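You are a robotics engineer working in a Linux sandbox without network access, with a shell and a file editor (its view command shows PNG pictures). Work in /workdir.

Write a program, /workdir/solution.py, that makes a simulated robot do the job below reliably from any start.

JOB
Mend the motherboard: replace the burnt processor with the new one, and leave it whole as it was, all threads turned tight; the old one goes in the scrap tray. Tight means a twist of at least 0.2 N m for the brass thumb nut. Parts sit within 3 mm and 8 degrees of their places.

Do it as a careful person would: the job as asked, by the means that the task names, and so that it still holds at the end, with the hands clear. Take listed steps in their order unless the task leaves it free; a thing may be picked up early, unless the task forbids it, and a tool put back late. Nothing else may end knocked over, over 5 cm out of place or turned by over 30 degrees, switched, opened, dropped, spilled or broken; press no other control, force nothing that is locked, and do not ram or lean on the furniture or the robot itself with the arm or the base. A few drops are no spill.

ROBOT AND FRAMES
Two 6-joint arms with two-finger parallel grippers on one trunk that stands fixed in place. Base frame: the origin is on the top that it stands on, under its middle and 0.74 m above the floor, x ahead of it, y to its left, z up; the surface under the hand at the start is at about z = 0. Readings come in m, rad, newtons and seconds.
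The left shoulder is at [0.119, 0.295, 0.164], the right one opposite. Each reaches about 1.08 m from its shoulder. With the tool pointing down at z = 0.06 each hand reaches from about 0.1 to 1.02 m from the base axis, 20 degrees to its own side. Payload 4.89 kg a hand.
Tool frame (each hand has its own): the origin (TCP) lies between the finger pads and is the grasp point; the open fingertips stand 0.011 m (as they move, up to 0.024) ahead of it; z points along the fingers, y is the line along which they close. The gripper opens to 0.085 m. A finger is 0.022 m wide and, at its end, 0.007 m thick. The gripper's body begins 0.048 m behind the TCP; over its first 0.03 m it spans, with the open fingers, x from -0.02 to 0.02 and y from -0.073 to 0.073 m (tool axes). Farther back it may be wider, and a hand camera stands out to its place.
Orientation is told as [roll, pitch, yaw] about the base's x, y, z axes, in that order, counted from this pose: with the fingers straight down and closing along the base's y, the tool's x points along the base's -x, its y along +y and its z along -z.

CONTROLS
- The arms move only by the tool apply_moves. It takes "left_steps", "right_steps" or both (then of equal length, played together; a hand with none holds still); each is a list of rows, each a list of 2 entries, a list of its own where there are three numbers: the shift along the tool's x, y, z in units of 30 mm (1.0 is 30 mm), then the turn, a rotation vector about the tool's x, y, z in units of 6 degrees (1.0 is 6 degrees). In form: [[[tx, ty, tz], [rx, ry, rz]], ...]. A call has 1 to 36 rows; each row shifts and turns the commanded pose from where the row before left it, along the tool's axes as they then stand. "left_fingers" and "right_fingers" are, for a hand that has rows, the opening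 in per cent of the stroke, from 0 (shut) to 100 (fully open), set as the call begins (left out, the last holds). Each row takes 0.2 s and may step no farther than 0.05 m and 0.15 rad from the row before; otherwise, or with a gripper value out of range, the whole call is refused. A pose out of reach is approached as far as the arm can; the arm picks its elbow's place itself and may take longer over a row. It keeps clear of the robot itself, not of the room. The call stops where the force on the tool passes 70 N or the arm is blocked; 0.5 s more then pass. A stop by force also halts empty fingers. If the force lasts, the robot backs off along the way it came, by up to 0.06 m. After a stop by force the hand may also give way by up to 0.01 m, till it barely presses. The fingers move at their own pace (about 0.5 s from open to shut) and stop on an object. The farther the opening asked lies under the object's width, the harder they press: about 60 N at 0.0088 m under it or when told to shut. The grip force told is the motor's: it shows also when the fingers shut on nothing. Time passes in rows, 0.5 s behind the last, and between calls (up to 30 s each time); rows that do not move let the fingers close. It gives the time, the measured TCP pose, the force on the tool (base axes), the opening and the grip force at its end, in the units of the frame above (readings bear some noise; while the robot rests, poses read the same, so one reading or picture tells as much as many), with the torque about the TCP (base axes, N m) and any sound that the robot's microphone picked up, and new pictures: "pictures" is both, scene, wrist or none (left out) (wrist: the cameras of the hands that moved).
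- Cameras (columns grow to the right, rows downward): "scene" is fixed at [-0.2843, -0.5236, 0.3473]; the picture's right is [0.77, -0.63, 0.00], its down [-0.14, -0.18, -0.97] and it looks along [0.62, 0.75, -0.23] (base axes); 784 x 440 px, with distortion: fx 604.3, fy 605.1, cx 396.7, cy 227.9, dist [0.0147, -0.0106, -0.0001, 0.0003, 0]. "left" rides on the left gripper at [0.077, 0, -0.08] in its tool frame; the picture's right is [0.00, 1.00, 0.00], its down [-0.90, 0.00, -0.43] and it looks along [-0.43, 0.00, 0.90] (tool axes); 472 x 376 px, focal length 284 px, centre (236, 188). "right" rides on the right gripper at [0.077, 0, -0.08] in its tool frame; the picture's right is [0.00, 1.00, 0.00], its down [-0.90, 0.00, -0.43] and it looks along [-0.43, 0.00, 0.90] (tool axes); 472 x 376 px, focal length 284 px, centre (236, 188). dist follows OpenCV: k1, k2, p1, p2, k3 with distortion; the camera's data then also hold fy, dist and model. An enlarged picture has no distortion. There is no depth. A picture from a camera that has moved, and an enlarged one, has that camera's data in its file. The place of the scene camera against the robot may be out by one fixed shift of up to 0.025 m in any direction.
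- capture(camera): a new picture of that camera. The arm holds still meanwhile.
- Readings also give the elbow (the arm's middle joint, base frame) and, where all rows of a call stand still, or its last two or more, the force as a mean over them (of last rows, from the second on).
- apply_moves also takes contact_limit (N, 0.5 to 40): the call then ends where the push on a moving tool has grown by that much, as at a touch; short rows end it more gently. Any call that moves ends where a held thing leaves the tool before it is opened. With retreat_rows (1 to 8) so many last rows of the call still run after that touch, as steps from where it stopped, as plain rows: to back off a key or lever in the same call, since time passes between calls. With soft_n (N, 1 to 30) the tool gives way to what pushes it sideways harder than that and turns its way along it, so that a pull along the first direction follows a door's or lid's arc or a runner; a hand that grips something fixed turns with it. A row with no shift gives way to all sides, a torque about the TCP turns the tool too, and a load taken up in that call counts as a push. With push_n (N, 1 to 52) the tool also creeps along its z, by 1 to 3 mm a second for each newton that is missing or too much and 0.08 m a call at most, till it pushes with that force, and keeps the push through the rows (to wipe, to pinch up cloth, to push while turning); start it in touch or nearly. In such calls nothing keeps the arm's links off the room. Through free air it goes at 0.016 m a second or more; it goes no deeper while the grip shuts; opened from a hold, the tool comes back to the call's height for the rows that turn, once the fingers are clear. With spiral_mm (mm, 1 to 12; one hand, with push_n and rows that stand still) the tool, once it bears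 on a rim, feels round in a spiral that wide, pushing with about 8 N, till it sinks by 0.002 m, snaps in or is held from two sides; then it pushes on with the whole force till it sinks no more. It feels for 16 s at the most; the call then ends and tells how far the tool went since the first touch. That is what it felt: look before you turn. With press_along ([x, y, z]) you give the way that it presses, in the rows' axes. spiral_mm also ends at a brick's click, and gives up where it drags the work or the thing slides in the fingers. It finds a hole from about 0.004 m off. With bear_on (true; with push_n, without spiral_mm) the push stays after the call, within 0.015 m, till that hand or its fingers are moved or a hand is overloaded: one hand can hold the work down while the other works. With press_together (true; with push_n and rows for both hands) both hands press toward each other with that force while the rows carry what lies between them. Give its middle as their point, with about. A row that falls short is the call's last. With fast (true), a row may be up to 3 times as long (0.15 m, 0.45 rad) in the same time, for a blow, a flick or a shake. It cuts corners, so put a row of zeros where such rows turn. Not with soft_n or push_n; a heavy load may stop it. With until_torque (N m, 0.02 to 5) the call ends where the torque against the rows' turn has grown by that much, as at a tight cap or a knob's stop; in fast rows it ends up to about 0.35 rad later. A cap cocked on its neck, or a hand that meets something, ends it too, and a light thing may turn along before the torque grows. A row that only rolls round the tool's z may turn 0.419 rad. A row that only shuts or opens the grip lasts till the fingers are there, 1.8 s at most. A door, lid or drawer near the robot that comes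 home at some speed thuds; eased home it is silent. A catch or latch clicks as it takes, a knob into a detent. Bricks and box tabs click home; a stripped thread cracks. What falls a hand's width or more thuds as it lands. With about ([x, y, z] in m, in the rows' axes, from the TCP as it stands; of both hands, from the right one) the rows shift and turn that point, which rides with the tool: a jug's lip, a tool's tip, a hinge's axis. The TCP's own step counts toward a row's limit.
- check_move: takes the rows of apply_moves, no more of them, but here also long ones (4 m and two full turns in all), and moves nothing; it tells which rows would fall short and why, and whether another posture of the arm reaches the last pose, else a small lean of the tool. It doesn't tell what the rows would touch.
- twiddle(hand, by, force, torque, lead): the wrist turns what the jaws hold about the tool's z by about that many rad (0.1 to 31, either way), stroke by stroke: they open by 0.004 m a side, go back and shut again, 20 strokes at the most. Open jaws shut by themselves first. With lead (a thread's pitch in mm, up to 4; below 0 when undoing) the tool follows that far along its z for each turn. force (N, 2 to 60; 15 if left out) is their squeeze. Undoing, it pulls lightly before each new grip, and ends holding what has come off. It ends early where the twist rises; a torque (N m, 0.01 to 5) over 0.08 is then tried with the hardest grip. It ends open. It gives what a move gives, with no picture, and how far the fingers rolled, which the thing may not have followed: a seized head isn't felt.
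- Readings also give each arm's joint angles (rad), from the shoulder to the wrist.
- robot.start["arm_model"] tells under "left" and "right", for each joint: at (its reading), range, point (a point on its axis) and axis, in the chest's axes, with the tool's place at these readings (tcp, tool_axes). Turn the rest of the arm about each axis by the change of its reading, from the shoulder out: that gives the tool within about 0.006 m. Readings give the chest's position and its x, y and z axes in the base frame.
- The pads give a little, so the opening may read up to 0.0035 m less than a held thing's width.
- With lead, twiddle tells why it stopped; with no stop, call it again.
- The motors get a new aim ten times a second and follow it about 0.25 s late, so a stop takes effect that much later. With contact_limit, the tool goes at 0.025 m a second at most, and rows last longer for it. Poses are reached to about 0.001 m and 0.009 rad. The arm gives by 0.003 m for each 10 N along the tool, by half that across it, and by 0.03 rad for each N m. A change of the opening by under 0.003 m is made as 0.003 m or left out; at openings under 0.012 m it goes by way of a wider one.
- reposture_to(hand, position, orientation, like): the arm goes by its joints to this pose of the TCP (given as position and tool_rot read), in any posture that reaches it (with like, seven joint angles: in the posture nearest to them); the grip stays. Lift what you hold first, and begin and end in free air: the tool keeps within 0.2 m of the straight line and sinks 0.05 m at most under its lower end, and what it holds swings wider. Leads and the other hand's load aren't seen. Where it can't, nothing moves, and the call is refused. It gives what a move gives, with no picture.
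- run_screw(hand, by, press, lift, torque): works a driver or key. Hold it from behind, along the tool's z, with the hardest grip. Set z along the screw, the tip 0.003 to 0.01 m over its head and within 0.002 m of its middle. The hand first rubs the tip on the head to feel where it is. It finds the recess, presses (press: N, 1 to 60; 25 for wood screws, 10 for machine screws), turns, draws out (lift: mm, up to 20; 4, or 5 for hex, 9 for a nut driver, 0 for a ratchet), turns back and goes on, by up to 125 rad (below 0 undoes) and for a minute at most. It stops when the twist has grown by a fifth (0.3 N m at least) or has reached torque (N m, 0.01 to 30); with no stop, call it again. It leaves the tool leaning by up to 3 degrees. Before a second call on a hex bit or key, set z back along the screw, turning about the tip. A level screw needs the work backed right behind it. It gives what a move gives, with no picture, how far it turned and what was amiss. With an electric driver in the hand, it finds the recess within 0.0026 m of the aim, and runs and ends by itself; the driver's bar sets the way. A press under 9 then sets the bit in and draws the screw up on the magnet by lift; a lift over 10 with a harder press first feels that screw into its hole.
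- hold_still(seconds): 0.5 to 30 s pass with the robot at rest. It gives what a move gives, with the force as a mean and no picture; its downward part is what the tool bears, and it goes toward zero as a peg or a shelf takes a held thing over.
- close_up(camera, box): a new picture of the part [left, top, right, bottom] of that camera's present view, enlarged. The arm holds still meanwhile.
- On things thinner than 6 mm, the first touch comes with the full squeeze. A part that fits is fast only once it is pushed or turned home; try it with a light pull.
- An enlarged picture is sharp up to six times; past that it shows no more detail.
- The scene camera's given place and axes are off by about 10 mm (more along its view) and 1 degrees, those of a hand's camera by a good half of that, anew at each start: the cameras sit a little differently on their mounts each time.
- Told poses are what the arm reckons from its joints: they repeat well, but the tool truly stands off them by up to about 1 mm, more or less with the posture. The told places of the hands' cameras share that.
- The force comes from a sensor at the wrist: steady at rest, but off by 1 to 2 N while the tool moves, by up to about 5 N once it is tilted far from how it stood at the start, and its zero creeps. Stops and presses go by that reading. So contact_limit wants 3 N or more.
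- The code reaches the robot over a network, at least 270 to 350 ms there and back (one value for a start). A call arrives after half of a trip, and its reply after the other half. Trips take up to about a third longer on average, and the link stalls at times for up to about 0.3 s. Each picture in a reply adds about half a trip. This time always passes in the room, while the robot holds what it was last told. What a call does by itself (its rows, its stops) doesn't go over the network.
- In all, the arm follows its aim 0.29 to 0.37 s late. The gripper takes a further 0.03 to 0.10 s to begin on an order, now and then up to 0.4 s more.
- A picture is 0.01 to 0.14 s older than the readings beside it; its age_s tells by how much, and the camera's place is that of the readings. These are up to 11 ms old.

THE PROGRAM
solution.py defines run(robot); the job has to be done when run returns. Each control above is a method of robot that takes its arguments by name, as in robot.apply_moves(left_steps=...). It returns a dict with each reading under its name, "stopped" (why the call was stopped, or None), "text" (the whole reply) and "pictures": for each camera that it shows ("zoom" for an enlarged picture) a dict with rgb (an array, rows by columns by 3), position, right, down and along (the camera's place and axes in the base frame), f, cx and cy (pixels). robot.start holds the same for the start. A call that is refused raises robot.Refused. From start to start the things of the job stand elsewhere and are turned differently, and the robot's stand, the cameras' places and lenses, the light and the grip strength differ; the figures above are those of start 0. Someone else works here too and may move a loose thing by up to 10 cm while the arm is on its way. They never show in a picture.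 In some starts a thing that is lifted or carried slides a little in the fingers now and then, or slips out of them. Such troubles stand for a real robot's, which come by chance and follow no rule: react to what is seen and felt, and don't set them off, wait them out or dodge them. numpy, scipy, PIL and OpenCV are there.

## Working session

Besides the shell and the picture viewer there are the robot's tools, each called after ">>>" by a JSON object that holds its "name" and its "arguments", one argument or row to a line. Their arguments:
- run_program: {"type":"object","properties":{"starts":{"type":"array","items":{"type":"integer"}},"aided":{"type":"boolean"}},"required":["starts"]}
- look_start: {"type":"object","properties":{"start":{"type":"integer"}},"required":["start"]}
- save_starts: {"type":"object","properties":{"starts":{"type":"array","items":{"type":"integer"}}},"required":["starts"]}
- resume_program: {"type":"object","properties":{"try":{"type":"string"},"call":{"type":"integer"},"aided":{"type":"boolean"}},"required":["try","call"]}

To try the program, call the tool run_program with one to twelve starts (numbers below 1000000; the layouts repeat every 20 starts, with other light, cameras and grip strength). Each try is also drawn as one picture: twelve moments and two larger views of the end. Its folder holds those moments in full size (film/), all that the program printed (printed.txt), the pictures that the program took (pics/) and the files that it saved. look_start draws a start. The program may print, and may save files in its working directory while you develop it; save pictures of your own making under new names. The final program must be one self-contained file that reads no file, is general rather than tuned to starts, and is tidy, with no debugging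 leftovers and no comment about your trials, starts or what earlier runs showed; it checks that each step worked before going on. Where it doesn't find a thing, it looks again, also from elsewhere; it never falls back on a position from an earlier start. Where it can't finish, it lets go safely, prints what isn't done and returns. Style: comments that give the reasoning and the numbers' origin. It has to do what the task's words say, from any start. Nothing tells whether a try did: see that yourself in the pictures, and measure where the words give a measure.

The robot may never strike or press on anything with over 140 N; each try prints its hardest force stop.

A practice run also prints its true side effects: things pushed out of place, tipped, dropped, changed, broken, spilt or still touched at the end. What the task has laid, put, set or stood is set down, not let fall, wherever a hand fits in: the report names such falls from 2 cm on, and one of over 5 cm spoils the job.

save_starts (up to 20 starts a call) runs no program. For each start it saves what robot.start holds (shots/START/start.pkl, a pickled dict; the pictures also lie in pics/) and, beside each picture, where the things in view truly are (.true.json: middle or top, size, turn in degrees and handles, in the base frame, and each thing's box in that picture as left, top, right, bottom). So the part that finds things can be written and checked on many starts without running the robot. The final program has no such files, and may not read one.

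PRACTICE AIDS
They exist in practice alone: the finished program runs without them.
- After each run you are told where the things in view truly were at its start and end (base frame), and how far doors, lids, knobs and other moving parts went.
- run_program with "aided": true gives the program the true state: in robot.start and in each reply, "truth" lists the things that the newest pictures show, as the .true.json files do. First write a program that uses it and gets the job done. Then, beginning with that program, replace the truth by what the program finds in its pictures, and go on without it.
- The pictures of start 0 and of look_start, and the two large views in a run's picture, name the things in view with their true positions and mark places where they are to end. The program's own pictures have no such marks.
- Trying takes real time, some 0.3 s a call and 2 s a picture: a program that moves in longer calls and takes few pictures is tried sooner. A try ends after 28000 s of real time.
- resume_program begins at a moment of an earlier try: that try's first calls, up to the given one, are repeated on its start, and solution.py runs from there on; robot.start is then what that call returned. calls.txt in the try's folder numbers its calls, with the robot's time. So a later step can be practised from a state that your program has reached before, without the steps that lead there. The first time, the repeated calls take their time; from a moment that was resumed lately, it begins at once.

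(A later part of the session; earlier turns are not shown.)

```bash
cd /workdir; sed -n 420,760p src/e_job.py
```

```text
        return (not hand.locks(tool) and self.bench.is_free(arm) and self.relief(0.02).clearance(arm) > 0.01
                and hand.can_reach(*self.straightened(over), over, tool))

    def raised(self, tool):
        """The pose over this one from which its surroundings are in good view."""
        return shift(z=0.07) @ tool

    # ------------------------------------------------------------------------ holding things

    def usual_grasp(self, part, frame, failed=()):
        """The grasp of an upright part that suits its seat, or None if there is no way to it.
        Close to the arm's own base the tool has to lean; that is about the closing line,
        so the pads stay flat."""
        askew = wrap(yaw_of(frame) - yaw_of(part.seat), np.pi) if part.period else 0
        seated, opening = part.is_seated(frame) and abs(askew) < 30 * DEG, part.opening
        if seated:      # only in line with the seat do the fingers pass between its guides
            opening = min(opening + 2 * distance(frame, part.seat) + 0.022 * np.tan(abs(askew)), OPEN)
            frame = shift(*(part.seat - frame)[:2, 3]) @ frame @ turn(z=-askew)
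        checks = [(self.relief(margin, part), hand_skin(gap))
                  for margin, gap in ((2 * MM, opening), (0, part.width))]
        if part.period:
            yaws = (90, -90)
        else:
            frame, yaws = shift(*frame[:3, 3]), (90, 0, 180, -90, 45, 135, -45, -135)
        for lean, yaw in product((0, -15, 15, -24, 24), yaws):
            tool = (frame @ upright(0, 0, part.tips, yaw * DEG) @ turn(y=lean * DEG)
                    @ shift(z=-tip_lead(part.width)))
            if not seated:
                lack = max(0, *(0.7 * MM - relief.clearance(apply(tool, skin)) for relief, skin in checks))
                if lack > 4.5 * MM - min(part.tips, 0) or not self.bench.is_free(apply(tool, checks[0][1])):
                    continue
                tool = shift(z=lack) @ tool
            if is_new(tool, failed) and self.can_reach(tool):
                return Grasp(tool, part.width, opening)
        return None

    def close_on(self, width, squeeze=HARD_GRIP):
        """Shut the fingers. True if they stop at that width."""
        self.hand.set_gap(max(width - squeeze, 0))
        return -3.2 * MM < self.hand.gap - width < 2 * MM

    def note_grip(self, part):
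        """Measure a part that has just been gripped the usual way and still rests. The fingers
        have drawn it to their middle and squared it up."""
        hand = self.hand
        level = turn(z=yaw_of(hand.tool @ DOWN))
        guess = shift(*part.frame[:3, 3]) @ level @ turn(z=-90 * DEG)
        if part.period and abs(wrap(yaw_of(guess) - yaw_of(part.frame))) > 90 * DEG:
            guess = guess @ turn(z=np.pi)
        guess = shift(*-hand.tool[:3, 1] * (inv(hand.tool) @ guess)[1, 3] * [1, 1, 0]) @ guess
        view = self.eye.close(part.shape, guess, 8 * MM)
        fit = find([view], part.shape, guess, (4 * MM, 1.4 * MM, 0), (0, 0, 0), 0.7 * MM, GRIPPED,
                   level[:3, :3])
        if fit.met < 0.45:
            return False
        part.grip = inv(hand.tool) @ fit.frame
        part.gripped_shape = as_seen(view, part.shape, fit.frame)
        hand.load = part
        return True

    def reach_for(self, grasp):
        """Come down round a part, in the plane of the pads, and shut the fingers on it."""
        hand, across = self.hand, grasp.tool[:3, 1]
        back = shift(*0.025 * (Z - across[2] * across)) @ grasp.tool
        if not self.travel(shift(z=0.01) @ back, grasp.opening):
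            return False
        hand.move(back)
        hand.move(grasp.tool, step=5 * MM, contact_limit=5)
        if hand.tool[2, 3] - grasp.tool[2, 3] < 2 * MM and self.close_on(grasp.width):
            return True
        hand.release(grasp.opening)
        hand.move(shift(z=0.01) @ back, step=CARRY_STEP)
        return False

    def pick(self, part):
        """Find a part, stand it upright if it is not, grip it and lift it a little."""
        hand, failed = self.hand, []
        for _ in range(16):
            self.locate(part)
            grasp = self.usual_grasp(part, part.frame, failed) if part.is_upright() else None
            if grasp is None:
                self.set_right(part, failed)
                continue
            if self.reach_for(grasp):
                if self.note_grip(part):
                    # Slowly: the fan's sleeves let go with a jerk, at up to 40 N.
                    lift = part.entry + 8 * MM if part.is_seated(part.frame) else CARRY_HEIGHT
                    hand.rise(hand.tool[2, 3] + lift, step=5 * MM)
                    return
                self.let_go(grasp.opening)
            failed.append(grasp.tool)
            part.doubtful = True
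        raise Trouble(f'cannot grip the {part.name}')

    def check_grip(self, part):
        """Look at the held part, which may have slid or swung between the pads.
        Gives its pose, or None if it cannot be made out."""
        def is_credible(fit):
            """Between the pads, unlike the socket below; and not edge-on, which fits any few lines."""
            x, _, z = apply(inv(tool) @ fit.frame, shape.points).T
            return (((np.abs(x) < 12 * MM) & (z < tip_lead(part.width))).any()
                    and unit(apply(inv(fit.frame), view.camera[:3, 3]))[2] > 0.2)

        tool = self.hand.tool
        expected, axes, shape = tool @ part.grip, tool[:3, :3], part.gripped_shape
        view = self.eye.close(shape, expected, 12 * MM)
        fit = refine([view], shape, expected, axes, HELD)
        others = find_all([view], shape, expected, (15 * MM, 0, 15 * MM), (0, 60 * DEG, 0), 1.5 * MM,
                          SLID, axes, count=8)
        slid = max(filter(is_credible, others), key=merit, default=fit)
        if merit(slid) > merit(fit) + 0.04:
            fit = slid
        if fit.met < 0.5:
            return None
        part.grip = inv(tool) @ fit.frame
        return fit.frame

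    def tool_for(self, part, frame):
        """The tool pose that puts the held part at frame."""
        return frame @ inv(part.grip)

    def lower(self, goal):
        """Go down to a pose, or till the load bears. The arm gives 0.3 mm a newton and stops
        0.3 s late, so 2 mm rows overshoot by under 10 N."""
        self.hand.move(shift(z=-1.5 * MM) @ goal, step=2 * MM, contact_limit=5)

    def let_go(self, opening):
        hand = self.hand
        hand.release(opening)
        hand.move(shift(z=0.025) @ hand.tool, step=0.01)

    def set_down(self, part, frame):
        """Carry the held part to a level place and stand it there. False if there is no way."""
        hand, goal = self.hand, self.tool_for(part, frame)
        if not self.travel(shift(z=CARRY_HEIGHT + 6 * MM) @ goal):
            return False
        self.lower(goal)
        part.frame = shift(*(hand.tool - goal)[:2, 3]) @ frame
        # If it bears early, it has slid or something lies there.
        part.doubtful = hand.tool[2, 3] - goal[2, 3] > 4 * MM - min(part.tips, 0)
        self.let_go(min(hand.gap + 12 * MM, OPEN))
        return True

    def put_away(self, part, rest=None):
        """Stand the held part on the bench. rest is its pose on the bench's origin, if not upright."""
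        if rest is None:        # it may have swung farther than the tool can lean everywhere
            lean = np.arctan2(part.grip[0, 2], -part.grip[2, 2])
            lacking = np.clip(lean, -25 * DEG, 25 * DEG) - lean
            rest = lying(part.shape, turn(*lacking * part.grip[1, :3]), np.zeros(3))
        for _ in range(8):
            frame = self.free_place(part, rest)
            done = self.set_down(part, frame)
            if not done or part.doubtful:
                self.bench.bare &= np.linalg.norm(self.bench.cells[:, :2] - frame[:2, 3], axis=1) > 0.04
            if done:
                return
        raise Trouble(f'no way to put the {part.name} down')

    def free_place(self, part, rest):
        """A pose on the bare bench for the held part, as near as there is room for it and the hand."""
        def radius(thing):
            return max(thing.shape.radius, thing.opening / 2 + 0.02)

        def away(place):
            return np.linalg.norm(bench.cells[:, :2] - place[:2], axis=1)

        hand, idle, bench = self.hand, self.idle_hand, self.bench
        taken = np.any([bench.under(thing.shape, thing.frame, 0.015)
                        for thing in (self.board, self.tray, self.pad)], axis=0)
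        # The robot keeps its hand some way off the other arm's shoulder.
        spare = [bench.distance_from(taken) - radius(part), bench.clearance - ROOM,
                 away(idle.base + idle.wrist_offset * idle.elbow_axis(idle.tool)[:2]) - 0.22]
        spare += [away(other.middle()) - radius(part) - radius(other) - 0.01
                  for other in self.parts if other is not part]
        # On a crowded bench a tighter place has to do: a centimetre less counts as 0.5 m of way.
        cost = away(hand.tool[:3, 3]) - 50 * np.minimum(spare, 0).sum(0)
        usable = bench.bare & self.within_reach(bench.cells) & (np.min(spare, axis=0) > -0.05)
        relief, skin = self.relief(12 * MM), np.r_[hand_skin(OPEN), self.skin()]
        unturned = yaw_of(hand.tool @ DOWN) - yaw_of(self.tool_for(part, rest) @ DOWN)
        while usable.any():
            place = bench.cells[np.argmin(np.where(usable, cost, np.inf))]
            for yaw in (0, 45, -45, 90, -90, 135, -135, 180):
                frame = shift(*place) @ turn(z=unturned + yaw * DEG) @ rest
                tool = self.tool_for(part, frame)
                points = apply(tool, skin)
                heights = relief.under(points)
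                if (((heights == 0) | (points[:, 2] > heights + 10 * MM)).all()
                        and self.intrusions(tool, skin).max() < -0.01 and self.can_reach(tool)):
                    return frame
            usable &= away(place) > 0.03
        raise Trouble(f'no room to put the {part.name} down')

    def persist(self, part, attempt):
        """Repeat an attempt with a part till it has worked; a dropped part is picked up again."""
        for _ in range(8):
            try:
                if attempt():
                    return
            except Dropped:
                print(f'The {part.name} has slipped out of the fingers.')
                part.frame, part.doubtful = self.hand.tool @ part.grip, True
                self.hand.rise(self.hand.tool[2, 3] + 0.05)
        raise Trouble(f'the {part.name} does not get to its place')

    # ------------------------------------------------------------------------ things lying askew

    def odd_grasps(self, part):
        """Every grasp of the part as it lies that is clear of its surroundings, with its drawbacks."""
        outside = apply(part.frame, part.shape.skin)
        pinches = [(apply(part.frame, middle), part.frame[:3, :3] @ line, width, 2 * MM, 0)
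                   for middle, line, width in part.shape.pinches]
        if part in (self.old, self.new) and distance(part.frame, part.seat) < 12 * MM:
            # Turned between the socket's guides, it is taken by the corners that stick out.
            x, _, z = apply(inv(part.seat), outside).T
            middle = apply(part.seat, [(x.max() + x.min()) / 2, 0, z.mean()])
            pinches.append((middle, part.seat[:3, 0], np.ptp(x), 0, 4))
        for middle, line, width, margin, drawback in pinches:
            if abs(line[2]) > 0.6:
                continue
            relief, opening = self.relief(margin, part), min(width + 12 * MM, OPEN)
            skin, fingers = np.r_[hand_skin(opening), hand_skin(width)], finger_solids(opening)
            down = line[2] * line - Z
            down /= np.linalg.norm(down)
            for across, lean, aside in product((line, -line), LEANS, span(9 * MM, 4.5 * MM)):
                base = pose(np.array([np.cross(across, down), across, down]).T, middle) @ turn(y=lean)
                for depth in np.array([10, 7, 4, 2, 0]) * MM:      # of the fingertips past the middle
                    tool = base @ shift(aside, 0, depth - tip_lead(width))
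                    points, held = apply(tool, skin), apply(inv(tool), outside)
                    # The part must keep off the palm and lie nowhere in the open fingers' way down.
                    if (relief.clearance(points) > 0.8 * MM and self.bench.is_free(points)
                            and ((held[:, 2] > -42 * MM) | (held[:, 0] < -45 * MM)).all()
                            and not blocked(held, down @ tool[:3, :3], fingers).any()):
                        yield (Grasp(tool, width, opening),
                               drawback + lean ** 2 + 2 * abs(line[2]) + 30 * abs(aside) - 80 * depth)

    def rests(self, part, grasp):
        """The ways to stand a part so gripped on the bench, turned about the closing line:
        (how far from upright that leaves it, the tool's lean, its pose on the bench's origin)."""
        grip, skin = inv(grasp.tool) @ part.frame, hand_skin(grasp.width)
        for down, rank in part.shape.downs:
            x, y, z = grip[:3, :3] @ down
            if abs(y) > 0.3:
                continue
            wanted = np.arctan2(-x, z)
            lean = np.clip(wanted, LEANS[0], LEANS[-1])
            if abs(wanted - lean) > (part.shape.tipping if rank == 0 else 0):
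                continue
            tool = DOWN @ turn(y=lean)
            tool = shift(z=-apply(tool @ grip, part.shape.skin)[:, 2].min()) @ tool
            drop = max(2 * MM - apply(tool, skin)[:, 2].min(), 0)       # so that the hand clears the bench
            if drop < (3 if rank or wanted != lean else 6) * MM:        # flat on its foot it lands safely
                rest = shift(z=drop) @ tool @ grip
                yield rank + 0.5 * (wanted != lean), lean, shift(*-apply(rest, part.shape.middle)[:2]) @ rest

    def set_right(self, part, failed):
        """Move a part that lies askew or hemmed in to a free place, as upright as one grasp
        allows. The tool can lean by little more than a right angle in all, so a part that is
        upside down is stood on its side first."""
        hand, tried = self.hand, list(failed)
        for other in self.parts:        # it may have pushed its neighbours aside
            gap = np.linalg.norm(other.middle() - part.middle()) - other.shape.radius - part.shape.radius
            if other is not part and gap < 0.01 and not other.is_seated(other.frame):
                self.sight(other, other.frame)
        on_edge = part is self.bar and abs(part.frame[2, 0]) > 0.98 and part.middle()[2] < 9 * MM
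        if on_edge and self.topple(part):
            return
        plans = [(10 * rank + cost + lean ** 2, grasp, rest) for grasp, cost in self.odd_grasps(part)
                 for rank, lean, rest in self.rests(part, grasp)]
        for _, grasp, rest in sorted(plans, key=lambda plan: plan[0]):
            if is_new(grasp.tool, tried):
                if self.can_reach(grasp.tool):
                    break
                tried.append(grasp.tool)
        else:
            return self.drag_out(part, failed)
        if self.reach_for(grasp):
            part.grip, hand.load = inv(grasp.tool) @ part.frame, part
            hand.rise(hand.tool[2, 3] + CARRY_HEIGHT, step=5 * MM)
            self.put_away(part, rest)
        else:
            failed.append(grasp.tool)
        part.doubtful = True

    def stroke(self, part, aside, pull, yaws):
        """Rest the shut fingertips on a part's top, that far from its middle, and draw them along.
        False if they cannot get there."""
        hand, (x, y, z) = self.hand, part.middle() + aside
        top = apply(part.frame, part.shape.skin)[:, 2].max()
        for lean, yaw in product((0, -20, 20), yaws):
            tool = upright(x, y, top, yaw) @ turn(y=lean * DEG) @ shift(z=-tip_lead(0))
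            if (self.bench.is_free(apply(tool, hand_skin(0))) and self.can_reach(tool)
                    and self.travel(shift(z=0.012) @ tool, gap=0)):
                break
        else:
            return False
        self.lower(shift(z=z - top) @ tool)
        hand.move(shift(*pull) @ hand.tool, step=3 * MM, push_n=3)
        hand.rise(hand.tool[2, 3] + 0.04)
        part.frame, part.doubtful = shift(*pull) @ part.frame, True
        return True

    def topple(self, bar):
        """Tip the bar off its narrow side, if there is room. Pushed, it only slides; so the fingers
        press on the last 2.5 mm of its top and draw that away. Their edge is 11 mm from the TCP."""
        swept = apply(bar.frame, bar.shape.middle + lattice([0], span(0.06, 0.01), span(0.04, 0.005)))
        if self.relief(3 * MM, bar).under(swept).any():
            return False
        yaw = np.arctan2(bar.frame[1, 2], bar.frame[0, 2])
        return any(self.stroke(bar, 13.5 * MM * way, 12 * MM * way, (yaw, yaw + np.pi))
                   for way in np.outer((1, -1), (np.cos(yaw), np.sin(yaw), 0)))

    def drag_out(self, part, failed):
        """Draw a part that the fingers cannot get round towards open ground, by a way not yet tried."""
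        relief, outside = self.relief(14 * MM, part), apply(part.frame, part.shape.skin)

        def crowding(pull):
            return (relief.under(outside + pull).mean() + 0.1 * np.linalg.norm(pull)
                    + 0.3 * max(ROOM - self.bench.room(part.middle() + pull), 0)
                    + (not is_new(shift(*part.middle() + pull), failed)))

        pull = min((np.r_[pull, 0] for reach in (0.015, 0.03) for pull in circle(reach, count=16)),
                   key=crowding)
        failed.append(shift(*part.middle() + pull))
        if not self.stroke(part, 0, pull, np.array([90, 0, 180, -90]) * DEG):
            raise Trouble(f'cannot reach the {part.name}')

    # ------------------------------------------------------------------------ taking apart

    def take_off(self, part):
        def attempt():
            if part in self.nuts and part.doubtful:     # it may have slid back onto its stud
                self.locate(part)
            if part in self.nuts and part.is_seated(part.frame):
                self.unscrew(part)
            else:
                self.pick(part)
            self.put_away(part)
            self.locate(part)
            return part.is_upright() and part.frame[2, 3] < 2 * MM

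        self.persist(part, attempt)
```

```bash
cd /workdir; sed -n 760,1043p src/e_job.py
```

```text
        self.persist(part, attempt)

    def over_nut(self, nut, height):
        """The tool, turned as it is now, at the grip of a nut that is so high over its seat."""
        x, y, z = nut.seat[:3, 3]
        return upright(x, y, z + height + nut.tips + tip_lead(nut.width), yaw_of(self.hand.tool @ DOWN))

    def reach_round(self, nut, height):
        """Bring the open fingers down round a nut on its stud."""
        hand = self.hand
        x, y = nut.seat[:2, 3]
        if not (self.travel(upright(x, y, 0.14, 90 * DEG), nut.opening)
                and hand.move(self.over_nut(nut, height + 0.02))
                and hand.move(self.over_nut(nut, height), step=5 * MM, contact_limit=5)):
            raise Trouble(f'something is in the way of the {nut.name}')

    def turn_wrist(self, nut, height, wrist):
        """Let go of a nut and turn the wrist to that angle."""
        hand = self.hand
        if hand.asked != nut.opening:
            hand.release(nut.opening)
        hand.roll(wrist - hand.wrist)
        if np.linalg.norm((hand.tool - self.over_nut(nut, height))[:3, 3]) > 0.8 * MM:
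            hand.move(self.over_nut(nut, height))

    def regrip(self, nut, height, wrist, squeeze):
        """Grip a nut anew with the wrist at that angle. Gives the force reading of the free hand."""
        self.turn_wrist(nut, height, wrist)
        free = self.hand.force[2]
        if not self.close_on(nut.width, squeeze):
            raise Trouble(f'the {nut.name} is not on its stud')
        return free

    def nut_height(self, nut, guess):
        """How high a nut on its stud is over its seat, or None if it cannot be made out."""
        frame = shift(z=guess) @ nut.seat
        view = self.eye.close(nut.shape, frame, 6 * MM)
        spread = np.array([0.15 * MM, 0.15 * MM, 5 * MM, 0.3 * DEG, 0.3 * DEG, 0.1 * DEG])
        fit = find([view], nut.shape, frame, (0, 0, 8 * MM), (0, 0, 0), 0.5 * MM, spread)
        return fit.frame[2, 3] - nut.seat[2, 3] - nut.height_error if fit.met > 0.4 else None

    def unscrew(self, nut):
        """Turn a nut up in strokes of the wrist's whole range till it can be lifted off."""
        hand, height = self.hand, nut.frame[2, 3] - nut.seat[2, 3]
        self.reach_round(nut, height)
        if height == 0:
            self.turn_wrist(nut, 0, WRIST_RANGE)
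            if hand.wrist < WRIST_RANGE - 0.1:      # the camera has come near the other arm
                nut.wrist_end = hand.wrist - 0.2
                self.turn_wrist(nut, 0, nut.wrist_end)
            nut.height_error = np.clip(self.nut_height(nut, 0) or 0, -1.2 * MM, 1.2 * MM)
        stroke = nut.wrist_end + WRIST_RANGE
        climb = stroke / (2 * np.pi) * PITCH
        for k in range(round(2 * THREAD / climb)):
            free = self.regrip(nut, height, nut.wrist_end, LIGHT_GRIP if k else HARD_GRIP)
            hand.roll(-stroke, -climb)
            height = min(height + climb, THREAD + 0.5 * MM)
            if height < THREAD - 0.5 * MM:
                continue
            # A nut that the thread still holds pulls back with about 7 N when raised by 3 mm.
            hand.play([[[0, 0, -0.1], [0, 0, 0]], STILL, STILL])
            if hand.force[2] > free - 3.5:
                break
            hand.move(self.over_nut(nut, height))
        else:
            raise Trouble(f'the {nut.name} does not come off')
        hand.move(self.over_nut(nut, height))
        self.regrip(nut, THREAD, hand.wrist_at(upright(*hand.tool[:3, 3], 90 * DEG)), HARD_GRIP)
        nut.frame = shift(z=THREAD) @ nut.seat
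        if not self.note_grip(nut):
            raise Trouble(f'cannot make out the {nut.name}')
        hand.move(self.over_nut(nut, nut.entry + 5 * MM), step=5 * MM)

    def places_in_tray(self):
        """Poses for the burnt processor in the tray, the middle first. Off the middle the fingers
        (41 mm to either side at the rim's height) still clear the walls, 62 and 52 mm out."""
        for lean, (along_grip, across), quarter in product(
                (0, 12, -12, 20, -20), [(0, 0), *product((-1, 1), repeat=2)], range(4)):
            inner = (62, 52) if quarter % 2 == 0 else (52, 62)
            yield (self.tray.frame @ turn(z=quarter * np.pi / 2)
                   @ shift(along_grip * (inner[0] - 44) * MM, across * (inner[1] - 28) * MM,
                           (4 + 20 * np.sin(abs(lean) * DEG)) * MM) @ turn(x=lean * DEG))

    def over_tray(self):
        """Carry the burnt processor over the tray, which may be moved meanwhile. Gives its place,
        or None if there is no way with this grasp."""
        hand, tray = self.hand, self.tray
        for _ in range(4):
            for frame in self.places_in_tray():
                tool = self.tool_for(self.old, frame)
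                if (abs(hand.wrist_at(tool) - hand.wrist) < 2.4 and self.can_reach(tool)
                        and self.travel(shift(z=26 * MM + CARRY_HEIGHT) @ tool)):       # over the rim
                    break
            else:
                return None
            before = tray.frame
            if not self.see(tray, before):
                self.locate(tray)
            elif distance(before, tray.frame) < 4 * MM:
                return frame
        return None

    def is_scrapped(self):
        self.locate(self.tray)
        self.locate(self.old)
        x, y, z = apply(inv(self.tray.frame), self.old.middle())
        return abs(x) < 50 * MM and abs(y) < 40 * MM and z < 15 * MM

    def scrap(self):
        old = self.old

        def attempt():
            self.locate(self.tray)
            self.pick(old)
            frame = self.over_tray()
            if frame is None or not self.set_down(old, frame):
                self.put_away(old)
                return False
            old.frame = shift(*old.frame[:2, 3], 4 * MM) @ turn(z=yaw_of(old.frame))     # on its floor
            return self.is_scrapped()

        self.persist(old, attempt)

    def check_scrap(self):
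        if not self.is_scrapped():
            self.scrap()

    # ------------------------------------------------------------------------ putting together

    def offer(self, part, target):
        """Bring the held part into its guides or onto its studs. True once it is down at target."""
        hand = self.hand
        clear = part.entry - (target[2, 3] - part.seat[2, 3]) + 2 * MM
        rim = 9 * MM if part is self.fan else part.slack        # the fan's sleeves grip before it is down
        if not self.travel(shift(z=clear + 8 * MM) @ self.tool_for(part, target)):
            return False
        for _ in range(3):
            now = self.check_grip(part)
            if now is None or tilt_of(now) > 7 * DEG:       # it has swung: better gripped anew
                return False
            goal = self.tool_for(part, target)
            hand.move(shift(z=clear) @ goal, step=5 * MM, contact_limit=8)
            hand.settle(shift(z=clear) @ goal)
            hand.snapped = False
            self.lower(goal)
            now = self.check_grip(part)
            if now is not None and now[2, 3] - target[2, 3] > rim:
                hand.play([STILL] * 2, push_n=6, spiral_mm=4)       # it bears on a rim: feel round
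                now = self.check_grip(part)
            if part is self.fan and now is not None and distance(now, target) < 2.5 * MM:
                now = self.push_home(part)
            # One camera tells a part that has slid to about 3 mm along its line of sight.
            if now is not None and np.linalg.norm((now - target)[:3, 3]) < 3.5 * MM:
                return True
            hand.rise(goal[2, 3] + clear + 8 * MM, step=5 * MM)
        return False

    def push_home(self, part):
        """A push fit takes up to 45 N. It goes home by only 1.2 mm, so the ear tells it best."""
        for force in (25, 40, 52):
            if not self.hand.snapped:
                self.hand.play([STILL] * 8, push_n=force)
        return self.check_grip(part)

    def misfit(self, part):
        """How far any corner of a part is over or under its seat, seen from two sides."""
        shape = part.shape
        views = self.views_round(apply(part.seat, shape.middle), shape.radius, 2)
        fit = find(views, shape, part.seat, [2 * MM] * 3, [3 * DEG] * 3, 1 * MM, LOOSE, count=2)
        if fit.met < 0.45 or distance(fit.frame, part.seat) > 2.5 * MM:
            part.doubtful = True
            return np.inf
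        part.frame = fit.frame
        return np.abs(apply(fit.frame, shape.corners()) - apply(part.seat, shape.corners()))[:, 2].max()

    def put_on(self, part):
        # What still measures high when it has been seated anew is likely the camera's error.
        tolerances = (part.slack + extra * MM for extra in chain([0.2, 0.6], repeat(1.5)))

        def attempt():
            self.pick(part)
            # A nut slides down the stud as far as the thread's start.
            target = shift(z=THREAD * (part in self.nuts)) @ part.seat
            if not self.offer(part, target):
                self.put_away(part)
                return False
            part.frame = target
            if part in self.nuts:
                self.hand.release(part.opening)
                return True
            self.let_go(part.opening)
            return self.misfit(part) < next(tolerances)

        self.persist(part, attempt)

    def screw_on(self, nut):
        """Run a nut down to just over the bar. The bar rocks on the heat sink's edge, so a nut
        that goes lower than its seat lifts the other end six times as much."""
        hand, height = self.hand, THREAD
        self.put_on(nut)
        for _ in range(20):
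            if height < SNUG + 0.1 * MM:
                break
            stroke = min(nut.wrist_end + WRIST_RANGE, (height - SNUG) / PITCH * 2 * np.pi)
            drop = stroke / (2 * np.pi) * PITCH
            # Every stroke ends at the wrist angle from which the seated nut was measured.
            self.regrip(nut, height, nut.wrist_end - stroke, LIGHT_GRIP)
            hand.play([[[0, 0, 1 * MM / 0.03], [0, 0, 0]]])         # 3 N, so that the thread catches
            if hand.roll(stroke, drop, until_torque=0.15):
                height -= drop
            elif height > THREAD - 2 * MM:      # it has caught askew: back, and once more
                hand.roll(-WRIST_RANGE - hand.wrist, -PITCH)
            else:
                break
            self.turn_wrist(nut, height, nut.wrist_end)
            seen = self.nut_height(nut, height)
            if seen is not None:    # good to 0.3 mm; the turns tell more once the thread has caught
                height += (seen - height) * (0.4 if abs(seen - height) < 0.6 * MM else 1)
        else:
            raise Trouble(f'the {nut.name} does not run down its thread')
        nut.frame = shift(z=height) @ nut.seat
        hand.release(nut.opening)
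        hand.rise(0.14)

    def twist_tight(self, nut):
        """Turn a nut till it takes the torque. Gives its height over the seat."""
        hand, height = self.hand, nut.frame[2, 3] - nut.seat[2, 3]
        self.reach_round(nut, height)
        hand.settle(self.over_nut(nut, height))
        for _ in range(4):
            hand.read(self.robot.twiddle(hand=hand.side, by=2 * np.pi, force=30, torque=TIGHT,
                                         lead=PITCH / MM))
            if 'torque asked for' in hand.reply['text']:
                break
        else:
            raise Trouble(f'the {nut.name} does not come tight')
        hand.release(nut.opening)
        self.turn_wrist(nut, 0, nut.wrist_end)
        height = self.nut_height(nut, 0) or 0
        nut.frame = shift(z=height) @ nut.seat
        hand.rise(0.14)
        return height

    def tighten(self):
        """Each nut loads the other through the bar, so the one tightened first is gone over again.
        A nut that ends high would keep the fan from going home: then the other is backed off."""
        first, second = self.nuts
        for _ in range(3):
            if self.twist_tight(second) < 1.5 * MM:
                self.twist_tight(first)
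                self.twist_tight(second)
                return
            self.reach_round(first, 0)
            self.regrip(first, 0, first.wrist_end, HARD_GRIP)
            self.hand.roll(-np.pi, -PITCH / 2)
            self.hand.release(first.opening)
        raise Trouble('the clamp bar does not come down level')

    def withdraw(self):
        """Put down what is held, right where it is if need be, and take the hand away."""
        hand = self.hand
        if hand.load:
            with suppress(Trouble, Dropped):
                self.put_away(hand.load)
        if hand.load:
            with suppress(Dropped):
                self.lower(shift(z=-hand.tool[2, 3]) @ hand.tool)
            self.let_go(min(hand.gap + 12 * MM, OPEN))
        hand.rise(0.2)
        hand.rise(0.32, gap=OPEN)


def run(robot):
    job = Job(robot)
    steps = job.steps()
    try:
        while steps:
            _, function, *arguments = steps[0]
            function(*arguments)
            steps.pop(0)
        print('The motherboard is mended.')
    except (Trouble, robot.Refused) as reason:
        print(f'Stopped: {reason}. Not done: ' + '; '.join(step[0] for step in steps) + '.')
    job.withdraw()
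```

```bash
cd /workdir; cat src/a_geometry.py; cat dev/drops.py dev/stack.py dev/hook.py; cat dev/lg.sh dev/raw.sh
```

```text
"""Replace a motherboard's burnt processor.

The right arm does the work and sees through its wrist camera; the left one stays out of the way.
The order is the leaflet's: fan, thumb nuts, clamp bar and heat sink come off and wait on the bench,
the burnt processor goes to the scrap tray, and the new one and the cooler go on in reverse.

Every pose comes from fitting a wire model of the thing to a picture. Loose things are looked at
right before they are gripped (somebody may have moved them), and again in the hand right before
they are put in (they may have slid). Lengths are in m, those of the models in mm.
"""
from collections import namedtuple
from contextlib import suppress
from copy import copy
from functools import cached_property, lru_cache
from itertools import chain, product, repeat

import cv2
import numpy as np
from scipy import ndimage, optimize
from scipy.spatial.transform import Rotation

MM = 0.001
DEG = np.pi / 180
X, Y, Z = np.eye(3)
inv = np.linalg.inv


class Trouble(Exception):
    """A step has failed in every way that the program knows."""


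# ---------------------------------------------------------------------------- poses (4 x 4)

def pose(axes=np.eye(3), place=(0, 0, 0)):
    result = np.eye(4)
    result[:3, :3], result[:3, 3] = axes, place
    return result


def twist(six):
    """The pose of a shift (first three numbers) and a rotation vector (last three)."""
    return pose(Rotation.from_rotvec(np.array(six[3:6], float)).as_matrix(), six[:3])


def shift(x=0.0, y=0.0, z=0.0):
    return pose(place=(x, y, z))


def turn(x=0.0, y=0.0, z=0.0):
    return twist([0, 0, 0, x, y, z])


def apply(frame, points):
    return np.asarray(points) @ frame[:3, :3].T + frame[:3, 3]


def rotation_vector(frame):
    return Rotation.from_matrix(frame[:3, :3]).as_rotvec()


def yaw_of(frame):
    return np.arctan2(frame[1, 0] - frame[0, 1], frame[0, 0] + frame[1, 1])


def tilt_of(frame):
    return np.arccos(np.clip(frame[2, 2], -1, 1))


def wrap(angle, period=2 * np.pi):
    return (angle + period / 2) % period - period / 2


def unit(vector):
    return vector / (np.linalg.norm(vector) + 1e-12)


def distance(a, b):
    """Level distance between two poses."""
    return np.linalg.norm(a[:2, 3] - b[:2, 3])


def span(reach, step):
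    """Even steps from -reach to reach, through zero."""
    count = int(reach / step + 1e-6)
    return np.arange(-count, count + 1) * step


def lattice(*axes):
    return np.stack(np.meshgrid(*axes, indexing='ij'), -1).reshape(-1, len(axes))


DOWN = pose(np.diag([-1.0, 1.0, -1.0]))     # the tool at orientation [0, 0, 0]


def upright(x, y, z, yaw):
    """A tool pose with the fingers straight down."""
    return shift(x, y, z) @ turn(z=yaw) @ DOWN


def tip_lead(gap):
    """How far the fingertips stand ahead of the TCP. They swing on 57 mm links, which
    gives the data sheet's 11 mm when open and 24 mm when shut."""
    return np.sqrt(0.05715 ** 2 - (gap / 2 - 0.0058) ** 2) - 0.0328


# drop what is carried, at random places on the way
_drop = {'count': {}, 'P': 0.35, 'MAX': 1, 'SALT': 3}
_travel = Job.travel
def _travel2(self, goal, gap=None):
    hand, part = self.hand, self.hand.load
    rng = _drop.setdefault('rng', np.random.default_rng(int(abs(self.eye.mount_error[0, 3]) * 1e5) + 1000 * _drop.get('SALT', 0)))
    if part and _drop['count'].get(part.name, 0) < _drop['MAX'] and rng.random() < _drop['P']:
        path = next(filter(hand.can_follow, self.ways(goal, None)), None)
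        if path is not None:
            _drop['count'][part.name] = _drop['count'].get(part.name, 0) + 1
            near = [k for k, T in enumerate(path) if self.relief(0.01).under(T[:3, 3]) > 0]
            k = rng.choice(near) if near and rng.random() < 0.7 else rng.integers(len(path))
            hand.follow(path[:k + 1]); _say('  PRINT DROP', part.name, _six(hand.tool @ part.grip))
            hand.release(hand.gap + 0.006); raise Dropped
    return _travel(self, goal, gap)
Job.travel = _travel2
# as if somebody had moved a loose part onto the place that is chosen next
_drop.update(P=0.2, SALT=4)
_fp = Job.free_place; _st = {'n': 0}
def _fp2(self, part, rest):
    frame = _fp(self, part, rest)
    rng = _st.setdefault('rng', np.random.default_rng(int(abs(self.eye.mount_error[1, 3]) * 1e5)))
    loose = [p for p in self.parts[:5] if p is not part and p.frame[2, 3] < .002 and not p.doubtful and p.name not in _st]
    if loose and _st['n'] < 2 and _st.get('last') is not part and rng.random() < 0.5:
        victim = loose[rng.integers(len(loose))]; true = victim.frame; _st['n'] += 1; _st[victim.name] = 1; _st['last'] = part
        victim.frame = shift(*0.1 * unit((frame - true)[:2, 3])) @ true
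        frame = shift(*(true - frame)[:2, 3] + rng.uniform(-.025, .025, 2)) @ frame
        _say('  PRINT STACK', part.name, 'on', victim.name, _six(true), _six(frame))
    return frame
Job.free_place = _fp2
def print(*a):
    _say('PRINT', *a)
    if 'Looking' not in a[0] and 'slipped' not in a[0]: _b.print(int(_J.get('clock', 0)), str(a[0])[:90])


# ======== development hook
import time as _time, traceback as _tb, builtins as _b
np.set_printoptions(precision=2, suppress=True, linewidth=200)
_log = open('log.txt', 'w'); _J = {}
def _say(*a):
    _log.write('%6.1f ' % _J.get('clock', 0) + ' '.join(map(str, a)) + '\n'); _log.flush()
def print(*a): _say('PRINT', *a); _b.print(int(_J.get('clock', 0)), *[str(x)[:110] for x in a])
def _six(T): return '%s%s' % (np.round(T[:3, 3] * 1e3, 1), np.round(rotation_vector(T) / DEG, 1))
class _Robot:
    def __init__(s, r): s.r = r; s.start = r.start; s.Refused = r.Refused; s.n = 0
    def __getattr__(s, name):
        def call(**kw):
            rep = getattr(s.r, name)(**kw); s.n += 1
            if name == 'check_move':
                if 'every row' not in rep['text']: _say('   check:', rep['text'][:130].replace('\n', ' '))
                return rep
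            _J['clock'] = rep.get('clock', _J.get('clock', 0))
            if rep.get('pictures'): _J['truth'] = rep.get('truth'); _J['pic'] = s.n
            if 'right_position' not in rep:
                _say('   #%d' % s.n, name, kw.get('box', ''), '')
                return rep
            extra = [l for l in rep['text'].split('\n') if not l.startswith(('clock', 'left_', 'right_', 'chest', 'head pan')) and 'joints allow' not in l]
            opts = {k: (round(v, 1) if isinstance(v, float) else v) for k, v in kw.items() if 'steps' not in k and k not in ('camera', 'hand')}
            _say('   #%d' % s.n, name[:5], len(kw.get('right_steps', [])) or '', opts or '', np.array(rep['right_position']) * 1e3, np.round(np.degrees(rep['right_tool_rot']), 1), 'F', rep['right_wrist_force'], 'Mz', rep['right_moment'][2], 'gap %.1f' % (rep['right_finger_gap'] * 1e3), rep['right_grasp_force'], '>> ' + ' / '.join(extra)[:400] if extra else '')
            return rep
        return call
def _truth(name):
    key = {'burnt processor': 'burnt', 'new processor': 'new', 'scrap tray': 'tray'}.get(name, name.split()[-1])
    return ' '.join('%s y%s t%s' % (np.round(np.array(t['centre']) * 1e3).astype(int), t['yaw'], t.get('tilt')) for t in (_J.get('truth') or []) if key in t['name'] and 'centre' in t)
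_find = find
def find(views, shape, guess, *a, **k):
    t = _time.process_time(); fit = _find(views, shape, guess, *a, **k)
    _say('      find pic', _J.get('pic'), _six(fit.frame), 'col %.2f met %.2f t %.1f' % (fit.colour, fit.met, _time.process_time() - t))
    return fit
_anyhow = find_anyhow
def find_anyhow(views, shape, *a):
    t = _time.process_time()
    fits = _anyhow(views, shape, *a); fit = max(fits, key=merit)
    _J['any'] = 'pic %s best mid %s tilt %.0f col %.2f met %.2f t %.0f' % (_J.get('pic'), np.round(apply(fit.frame, shape.middle) * 1e3, 1), tilt_of(fit.frame) / DEG, fit.colour, fit.met, _time.process_time() - t)
    return fits
def _wrap(name):
    f = getattr(Job, name)
    def g(self, *a, **k):
        th = a[0] if a and isinstance(a[0], Thing) else None
        if name not in ('check_grip', 'note_grip', 'see', 'nut_height', 'suspects', 'misfit', 'travel', 'inspect'): _say(name.upper(), th.name if th else '')
        before = getattr(th, 'grip', None)
        r = f(self, *a, **k)
        if name == 'see': _say('  SIGHT', th.name, r, _six(th.frame), 'T', _truth(th.name))
        if name == 'note_grip' and r: _say('  GRIP', th.name, _six(self.hand.tool @ th.grip), 'in tool', np.round(th.grip[:3, 3] * 1e3, 1), 'T', _truth(th.name))
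        if name == 'check_grip': _say('  HELD', th.name, None if r is None else 'change ' + _six(inv(before) @ th.grip) + ' middle ' + _six(r @ shift(*th.shape.middle)), 'T', _truth(th.name))
        if name == 'nut_height': _say('  NUT', r and round(r * 1e3, 2), 'T', _truth(th.name))
        if name == 'inspect': _say('  INSPECT', th.name, r, 'at', np.round(a[1] * 1e3), _J.get('any'), 'took mid %s tilt %.0f' % (np.round(th.middle() * 1e3), tilt_of(th.frame) / DEG) if r else '', 'T', _truth(th.name))
        if name == 'suspects': _say('  SUSPECTS pic', _J.get('pic'), [np.round(p * 1e3).astype(int).tolist() for p in r], 'T', _truth(th.name))
        if name == 'misfit': _say('  MISFIT', th.name, round(r * 1e3, 2), _six(inv(th.seat) @ th.frame), 'T', _truth(th.name))
        if name == 'travel' and not r: _say('  PRINT no way to', _six(a[0] @ DOWN))
        if name == 'free_place': _say('  PLACE', _six(r))
        if name == 'calibrate': _say('  CAL', _six(self.eye.mount_error), _six(self.board.frame)); np.savez('cal.npz', e=self.eye.mount_error, b=self.board.frame, c=self.eye.bench_chroma)
        if name == 'survey': cv2.imwrite('map.png', np.dstack([self.bench.bare.reshape(self.bench.form) * 255, np.clip(self.bench.clearance.reshape(self.bench.form) * 1000, 0, 255), (self.bench.clearance.reshape(self.bench.form) == 0) * 255]).astype(np.uint8))
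        return r
    setattr(Job, name, g)
for _n in _WRAPPED if '_WRAPPED' in dir() else 'survey calibrate see locate pick note_grip check_grip set_down free_place take_off unscrew scrap offer push_home put_on nut_height set_right topple drag_out inspect suspects misfit travel screw_on twist_tight tighten withdraw'.split():
    if hasattr(Job, _n): _wrap(_n)
import pickle as _pk, os as _os
def _start_number(robot):
    for k in range(20):
        if np.allclose(_pk.load(open('/workdir/shots/%d/start.pkl' % k, 'rb'))['right_position'], robot.start['right_position'], atol=1e-3): return k
_run = run
def run(robot):
    try:
        _say(_os.getcwd(), _start_number(robot)); _J['start'] = _start_number(robot)
        (_dev if '_dev' in globals() else _run)(_Robot(robot))
    except Exception: _say(_tb.format_exc()); _b.print(_tb.format_exc()[-600:])
#!/bin/bash
# lg.sh rundir [from to]: the log without single calls
f=$(ls -d /workdir/runs/$1*/ | head -1); grep -v '^ *[0-9.]* *#\|find pic\|check:' $f/log.txt | awk -v a=${2:-0} -v b=${3:-99999} '($1+0>=a && $1+0<=b)' | sed 's/  */ /g; s/\[ /[/g' | cut -c1-${W:-190}
#!/bin/bash
f=$(ls -d /workdir/runs/$1*/ | head -1); awk -v a=${2:-0} -v b=${3:-99999} '($1+0>=a && $1+0<=b)' $f/log.txt | sed "s/  */ /g; s/\[ /[/g; s/'right_fingers'/f/; s/apply //" | cut -c1-${W:-200}
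```

```bash
cd /workdir; ls runs | tail -14; for n in 401 402; do echo == $n; W=170 dev/lg.sh "043*$n" | grep -v 'PLACE' | tail -42 | head -40; done
```

```text
042_start148
042_start150
043_start401
043_start402
043_start403
043_start405
043_start406
043_start408
043_start409
043_start411
043_start413
043_start416
043_start417
043_start418
== 401
 867.0 SUSPECTS pic 461 [[317, -378, 0], [299, -203, 0], [330, -397, 25]] T [315 -376 7] y-45.0 t90
 886.5 INSPECT clamp bar True at [317. -378. -0.] pic 473 best mid [315.4 -376. 7.2] tilt 90 col 0.96 met 0.88 t 4 took mid [315. -376. 7.] tilt 90 T [315 -376 7] y-45.0 
 886.5 SET_RIGHT clamp bar
 886.5 TOPPLE clamp bar
 900.9 LOCATE clamp bar
 900.9 PRINT Looking for the clamp bar.
 911.5 SUSPECTS pic 484 [[319, -377, 0], [302, -236, 25], [251, -280, 0]] T [317 -375 7] y-45.0 t90
 931.3 INSPECT clamp bar True at [319. -377. -0.] pic 496 best mid [316.7 -374.7 7. ] tilt 90 col 0.96 met 0.88 t 5 took mid [317. -375. 7.] tilt 90 T [317 -375 7] y-45.0
 931.3 SET_RIGHT clamp bar
 931.3 TOPPLE clamp bar
 952.8 LOCATE clamp bar
 952.8 PRINT Looking for the clamp bar.
 957.1 SUSPECTS pic 507 [[315, -376, 0], [299, -205, 0], [246, -283, 25]] T [315 -376 7] y-45.0 t90
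 977.0 INSPECT clamp bar True at [315. -376. -0.] pic 519 best mid [314.6 -376.2 7.5] tilt 90 col 0.94 met 0.87 t 4 took mid [315. -376. 7.] tilt 90 T [315 -376 7] y-45.0
 977.0 SET_RIGHT clamp bar
 977.0 TOPPLE clamp bar
 992.2 LOCATE clamp bar
 992.2 PRINT Looking for the clamp bar.
1002.8 SUSPECTS pic 530 [[317, -376, 0], [302, -228, 25], [335, -400, 25]] T [316 -374 7] y-45.0 t90
1022.6 INSPECT clamp bar True at [317. -376. -0.] pic 542 best mid [316. -374.6 6.9] tilt 90 col 0.97 met 0.89 t 5 took mid [316. -375. 7.] tilt 90 T [316 -374 7] y-45.0 
1022.6 SET_RIGHT clamp bar
1022.6 TOPPLE clamp bar
1038.1 LOCATE clamp bar
1038.1 PRINT Looking for the clamp bar.
1048.7 SUSPECTS pic 553 [[320, -376, 0], [302, -226, 25], [254, -281, 0]] T [317 -373 7] y-45.0 t90
1068.4 INSPECT clamp bar True at [320. -376. -0.] pic 565 best mid [317.3 -373.7 7.6] tilt 90 col 0.96 met 0.83 t 4 took mid [317. -374. 8.] tilt 90 T [317 -373 7] y-45.0
1068.4 SET_RIGHT clamp bar
1068.4 TOPPLE clamp bar
1090.1 LOCATE clamp bar
1090.1 PRINT Looking for the clamp bar.
1094.4 SUSPECTS pic 576 [[315, -375, 0], [298, -205, 0], [255, -287, 25]] T [315 -374 7] y-45.0 t90
1114.1 INSPECT clamp bar True at [315. -375. -0.] pic 588 best mid [315.2 -374.2 7.1] tilt 90 col 0.96 met 0.90 t 4 took mid [315. -374. 7.] tilt 90 T [315 -374 7] y-45.0
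1114.1 SET_RIGHT clamp bar
1114.1 TOPPLE clamp bar
1129.4 LOCATE clamp bar
1129.4 PRINT Looking for the clamp bar.
1140.0 SUSPECTS pic 599 [[316, -372, 0], [302, -226, 25], [243, -279, 0]] T [317 -373 7] y-45.0 t90
1159.5 INSPECT clamp bar True at [316. -372. -0.] pic 611 best mid [316.7 -373.3 7. ] tilt 90 col 0.97 met 0.87 t 5 took mid [317. -373. 7.] tilt 90 T [317 -373 7] y-45.0
1159.5 SET_RIGHT clamp bar
1159.5 TOPPLE clamp bar
== 402
 863.6 SUSPECTS pic 445 [[460, -401, 0], [460, -423, 25], [225, -294, 0]] T [460 -400 7] y-86.0 t90
 884.1 INSPECT clamp bar True at [460. -401. 0.] pic 457 best mid [459.7 -400.5 7.8] tilt 90 col 0.92 met 0.78 t 4 took mid [460. -400. 8.] tilt 90 T [460 -400 7] y-86.0 
 884.1 SET_RIGHT clamp bar
 884.1 TOPPLE clamp bar
 898.8 LOCATE clamp bar
 898.8 PRINT Looking for the clamp bar.
 910.2 SUSPECTS pic 468 [[462, -402, 0], [245, -309, 25]] T [461 -400 7] y-87.0 t90
 930.4 INSPECT clamp bar True at [462. -402. 0.] pic 480 best mid [461.3 -400.3 7.3] tilt 90 col 0.91 met 0.80 t 4 took mid [461. -400. 7.] tilt 90 T [461 -400 7] y-87.0 
 930.4 SET_RIGHT clamp bar
 930.4 TOPPLE clamp bar
 945.1 LOCATE clamp bar
 945.1 PRINT Looking for the clamp bar.
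 956.5 SUSPECTS pic 491 [[463, -401, 0], [225, -295, 0]] T [463 -400 7] y-87.0 t90
 976.9 INSPECT clamp bar True at [463. -401. 0.] pic 503 best mid [463.4 -400. 7.3] tilt 90 col 0.90 met 0.80 t 5 took mid [463. -400. 7.] tilt 90 T [463 -400 7] y-87.0 t
 976.9 SET_RIGHT clamp bar
 976.9 TOPPLE clamp bar
 992.0 LOCATE clamp bar
 992.0 PRINT Looking for the clamp bar.
1003.5 SUSPECTS pic 514 [[465, -400, 0], [246, -308, 25]] T [465 -399 7] y-87.0 t90
1023.7 INSPECT clamp bar True at [465. -400. 0.] pic 526 best mid [465.4 -399.4 7.5] tilt 90 col 0.90 met 0.82 t 4 took mid [465. -399. 7.] tilt 90 T [465 -399 7] y-87.0 
1023.7 SET_RIGHT clamp bar
1023.7 TOPPLE clamp bar
1038.2 LOCATE clamp bar
1038.2 PRINT Looking for the clamp bar.
1049.7 SUSPECTS pic 537 [[466, -400, 0], [223, -294, 0]] T [466 -399 7] y-87.0 t90
1070.0 INSPECT clamp bar True at [466. -400. 0.] pic 549 best mid [466.1 -399.8 7.5] tilt 90 col 0.92 met 0.80 t 4 took mid [466. -400. 7.] tilt 90 T [466 -399 7] y-87.0 
1070.0 SET_RIGHT clamp bar
1070.0 TOPPLE clamp bar
1084.6 LOCATE clamp bar
1084.6 PRINT Looking for the clamp bar.
1096.1 SUSPECTS pic 560 [[468, -400, 0], [246, -307, 25]] T [468 -399 7] y-87.0 t90
1115.9 INSPECT clamp bar True at [468. -400. 0.] pic 572 best mid [467.8 -399.6 7.2] tilt 90 col 0.91 met 0.80 t 4 took mid [468. -400. 7.] tilt 90 T [468 -399 7] y-87.0 
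1115.9 SET_RIGHT clamp bar
1115.9 TOPPLE clamp bar
1130.8 LOCATE clamp bar
1130.8 PRINT Looking for the clamp bar.
1142.3 SUSPECTS pic 583 [[470, -402, 0], [470, -385, 0], [224, -295, 0]] T [469 -399 7] y-87.0 t90
1162.5 INSPECT clamp bar True at [470. -402. 0.] pic 595 best mid [469.3 -399.3 7.2] tilt 90 col 0.91 met 0.80 t 4 took mid [469. -399. 7.] tilt 90 T [469 -399 7] y-87.0 
1162.5 SET_RIGHT clamp bar
1162.5 TOPPLE clamp bar
```

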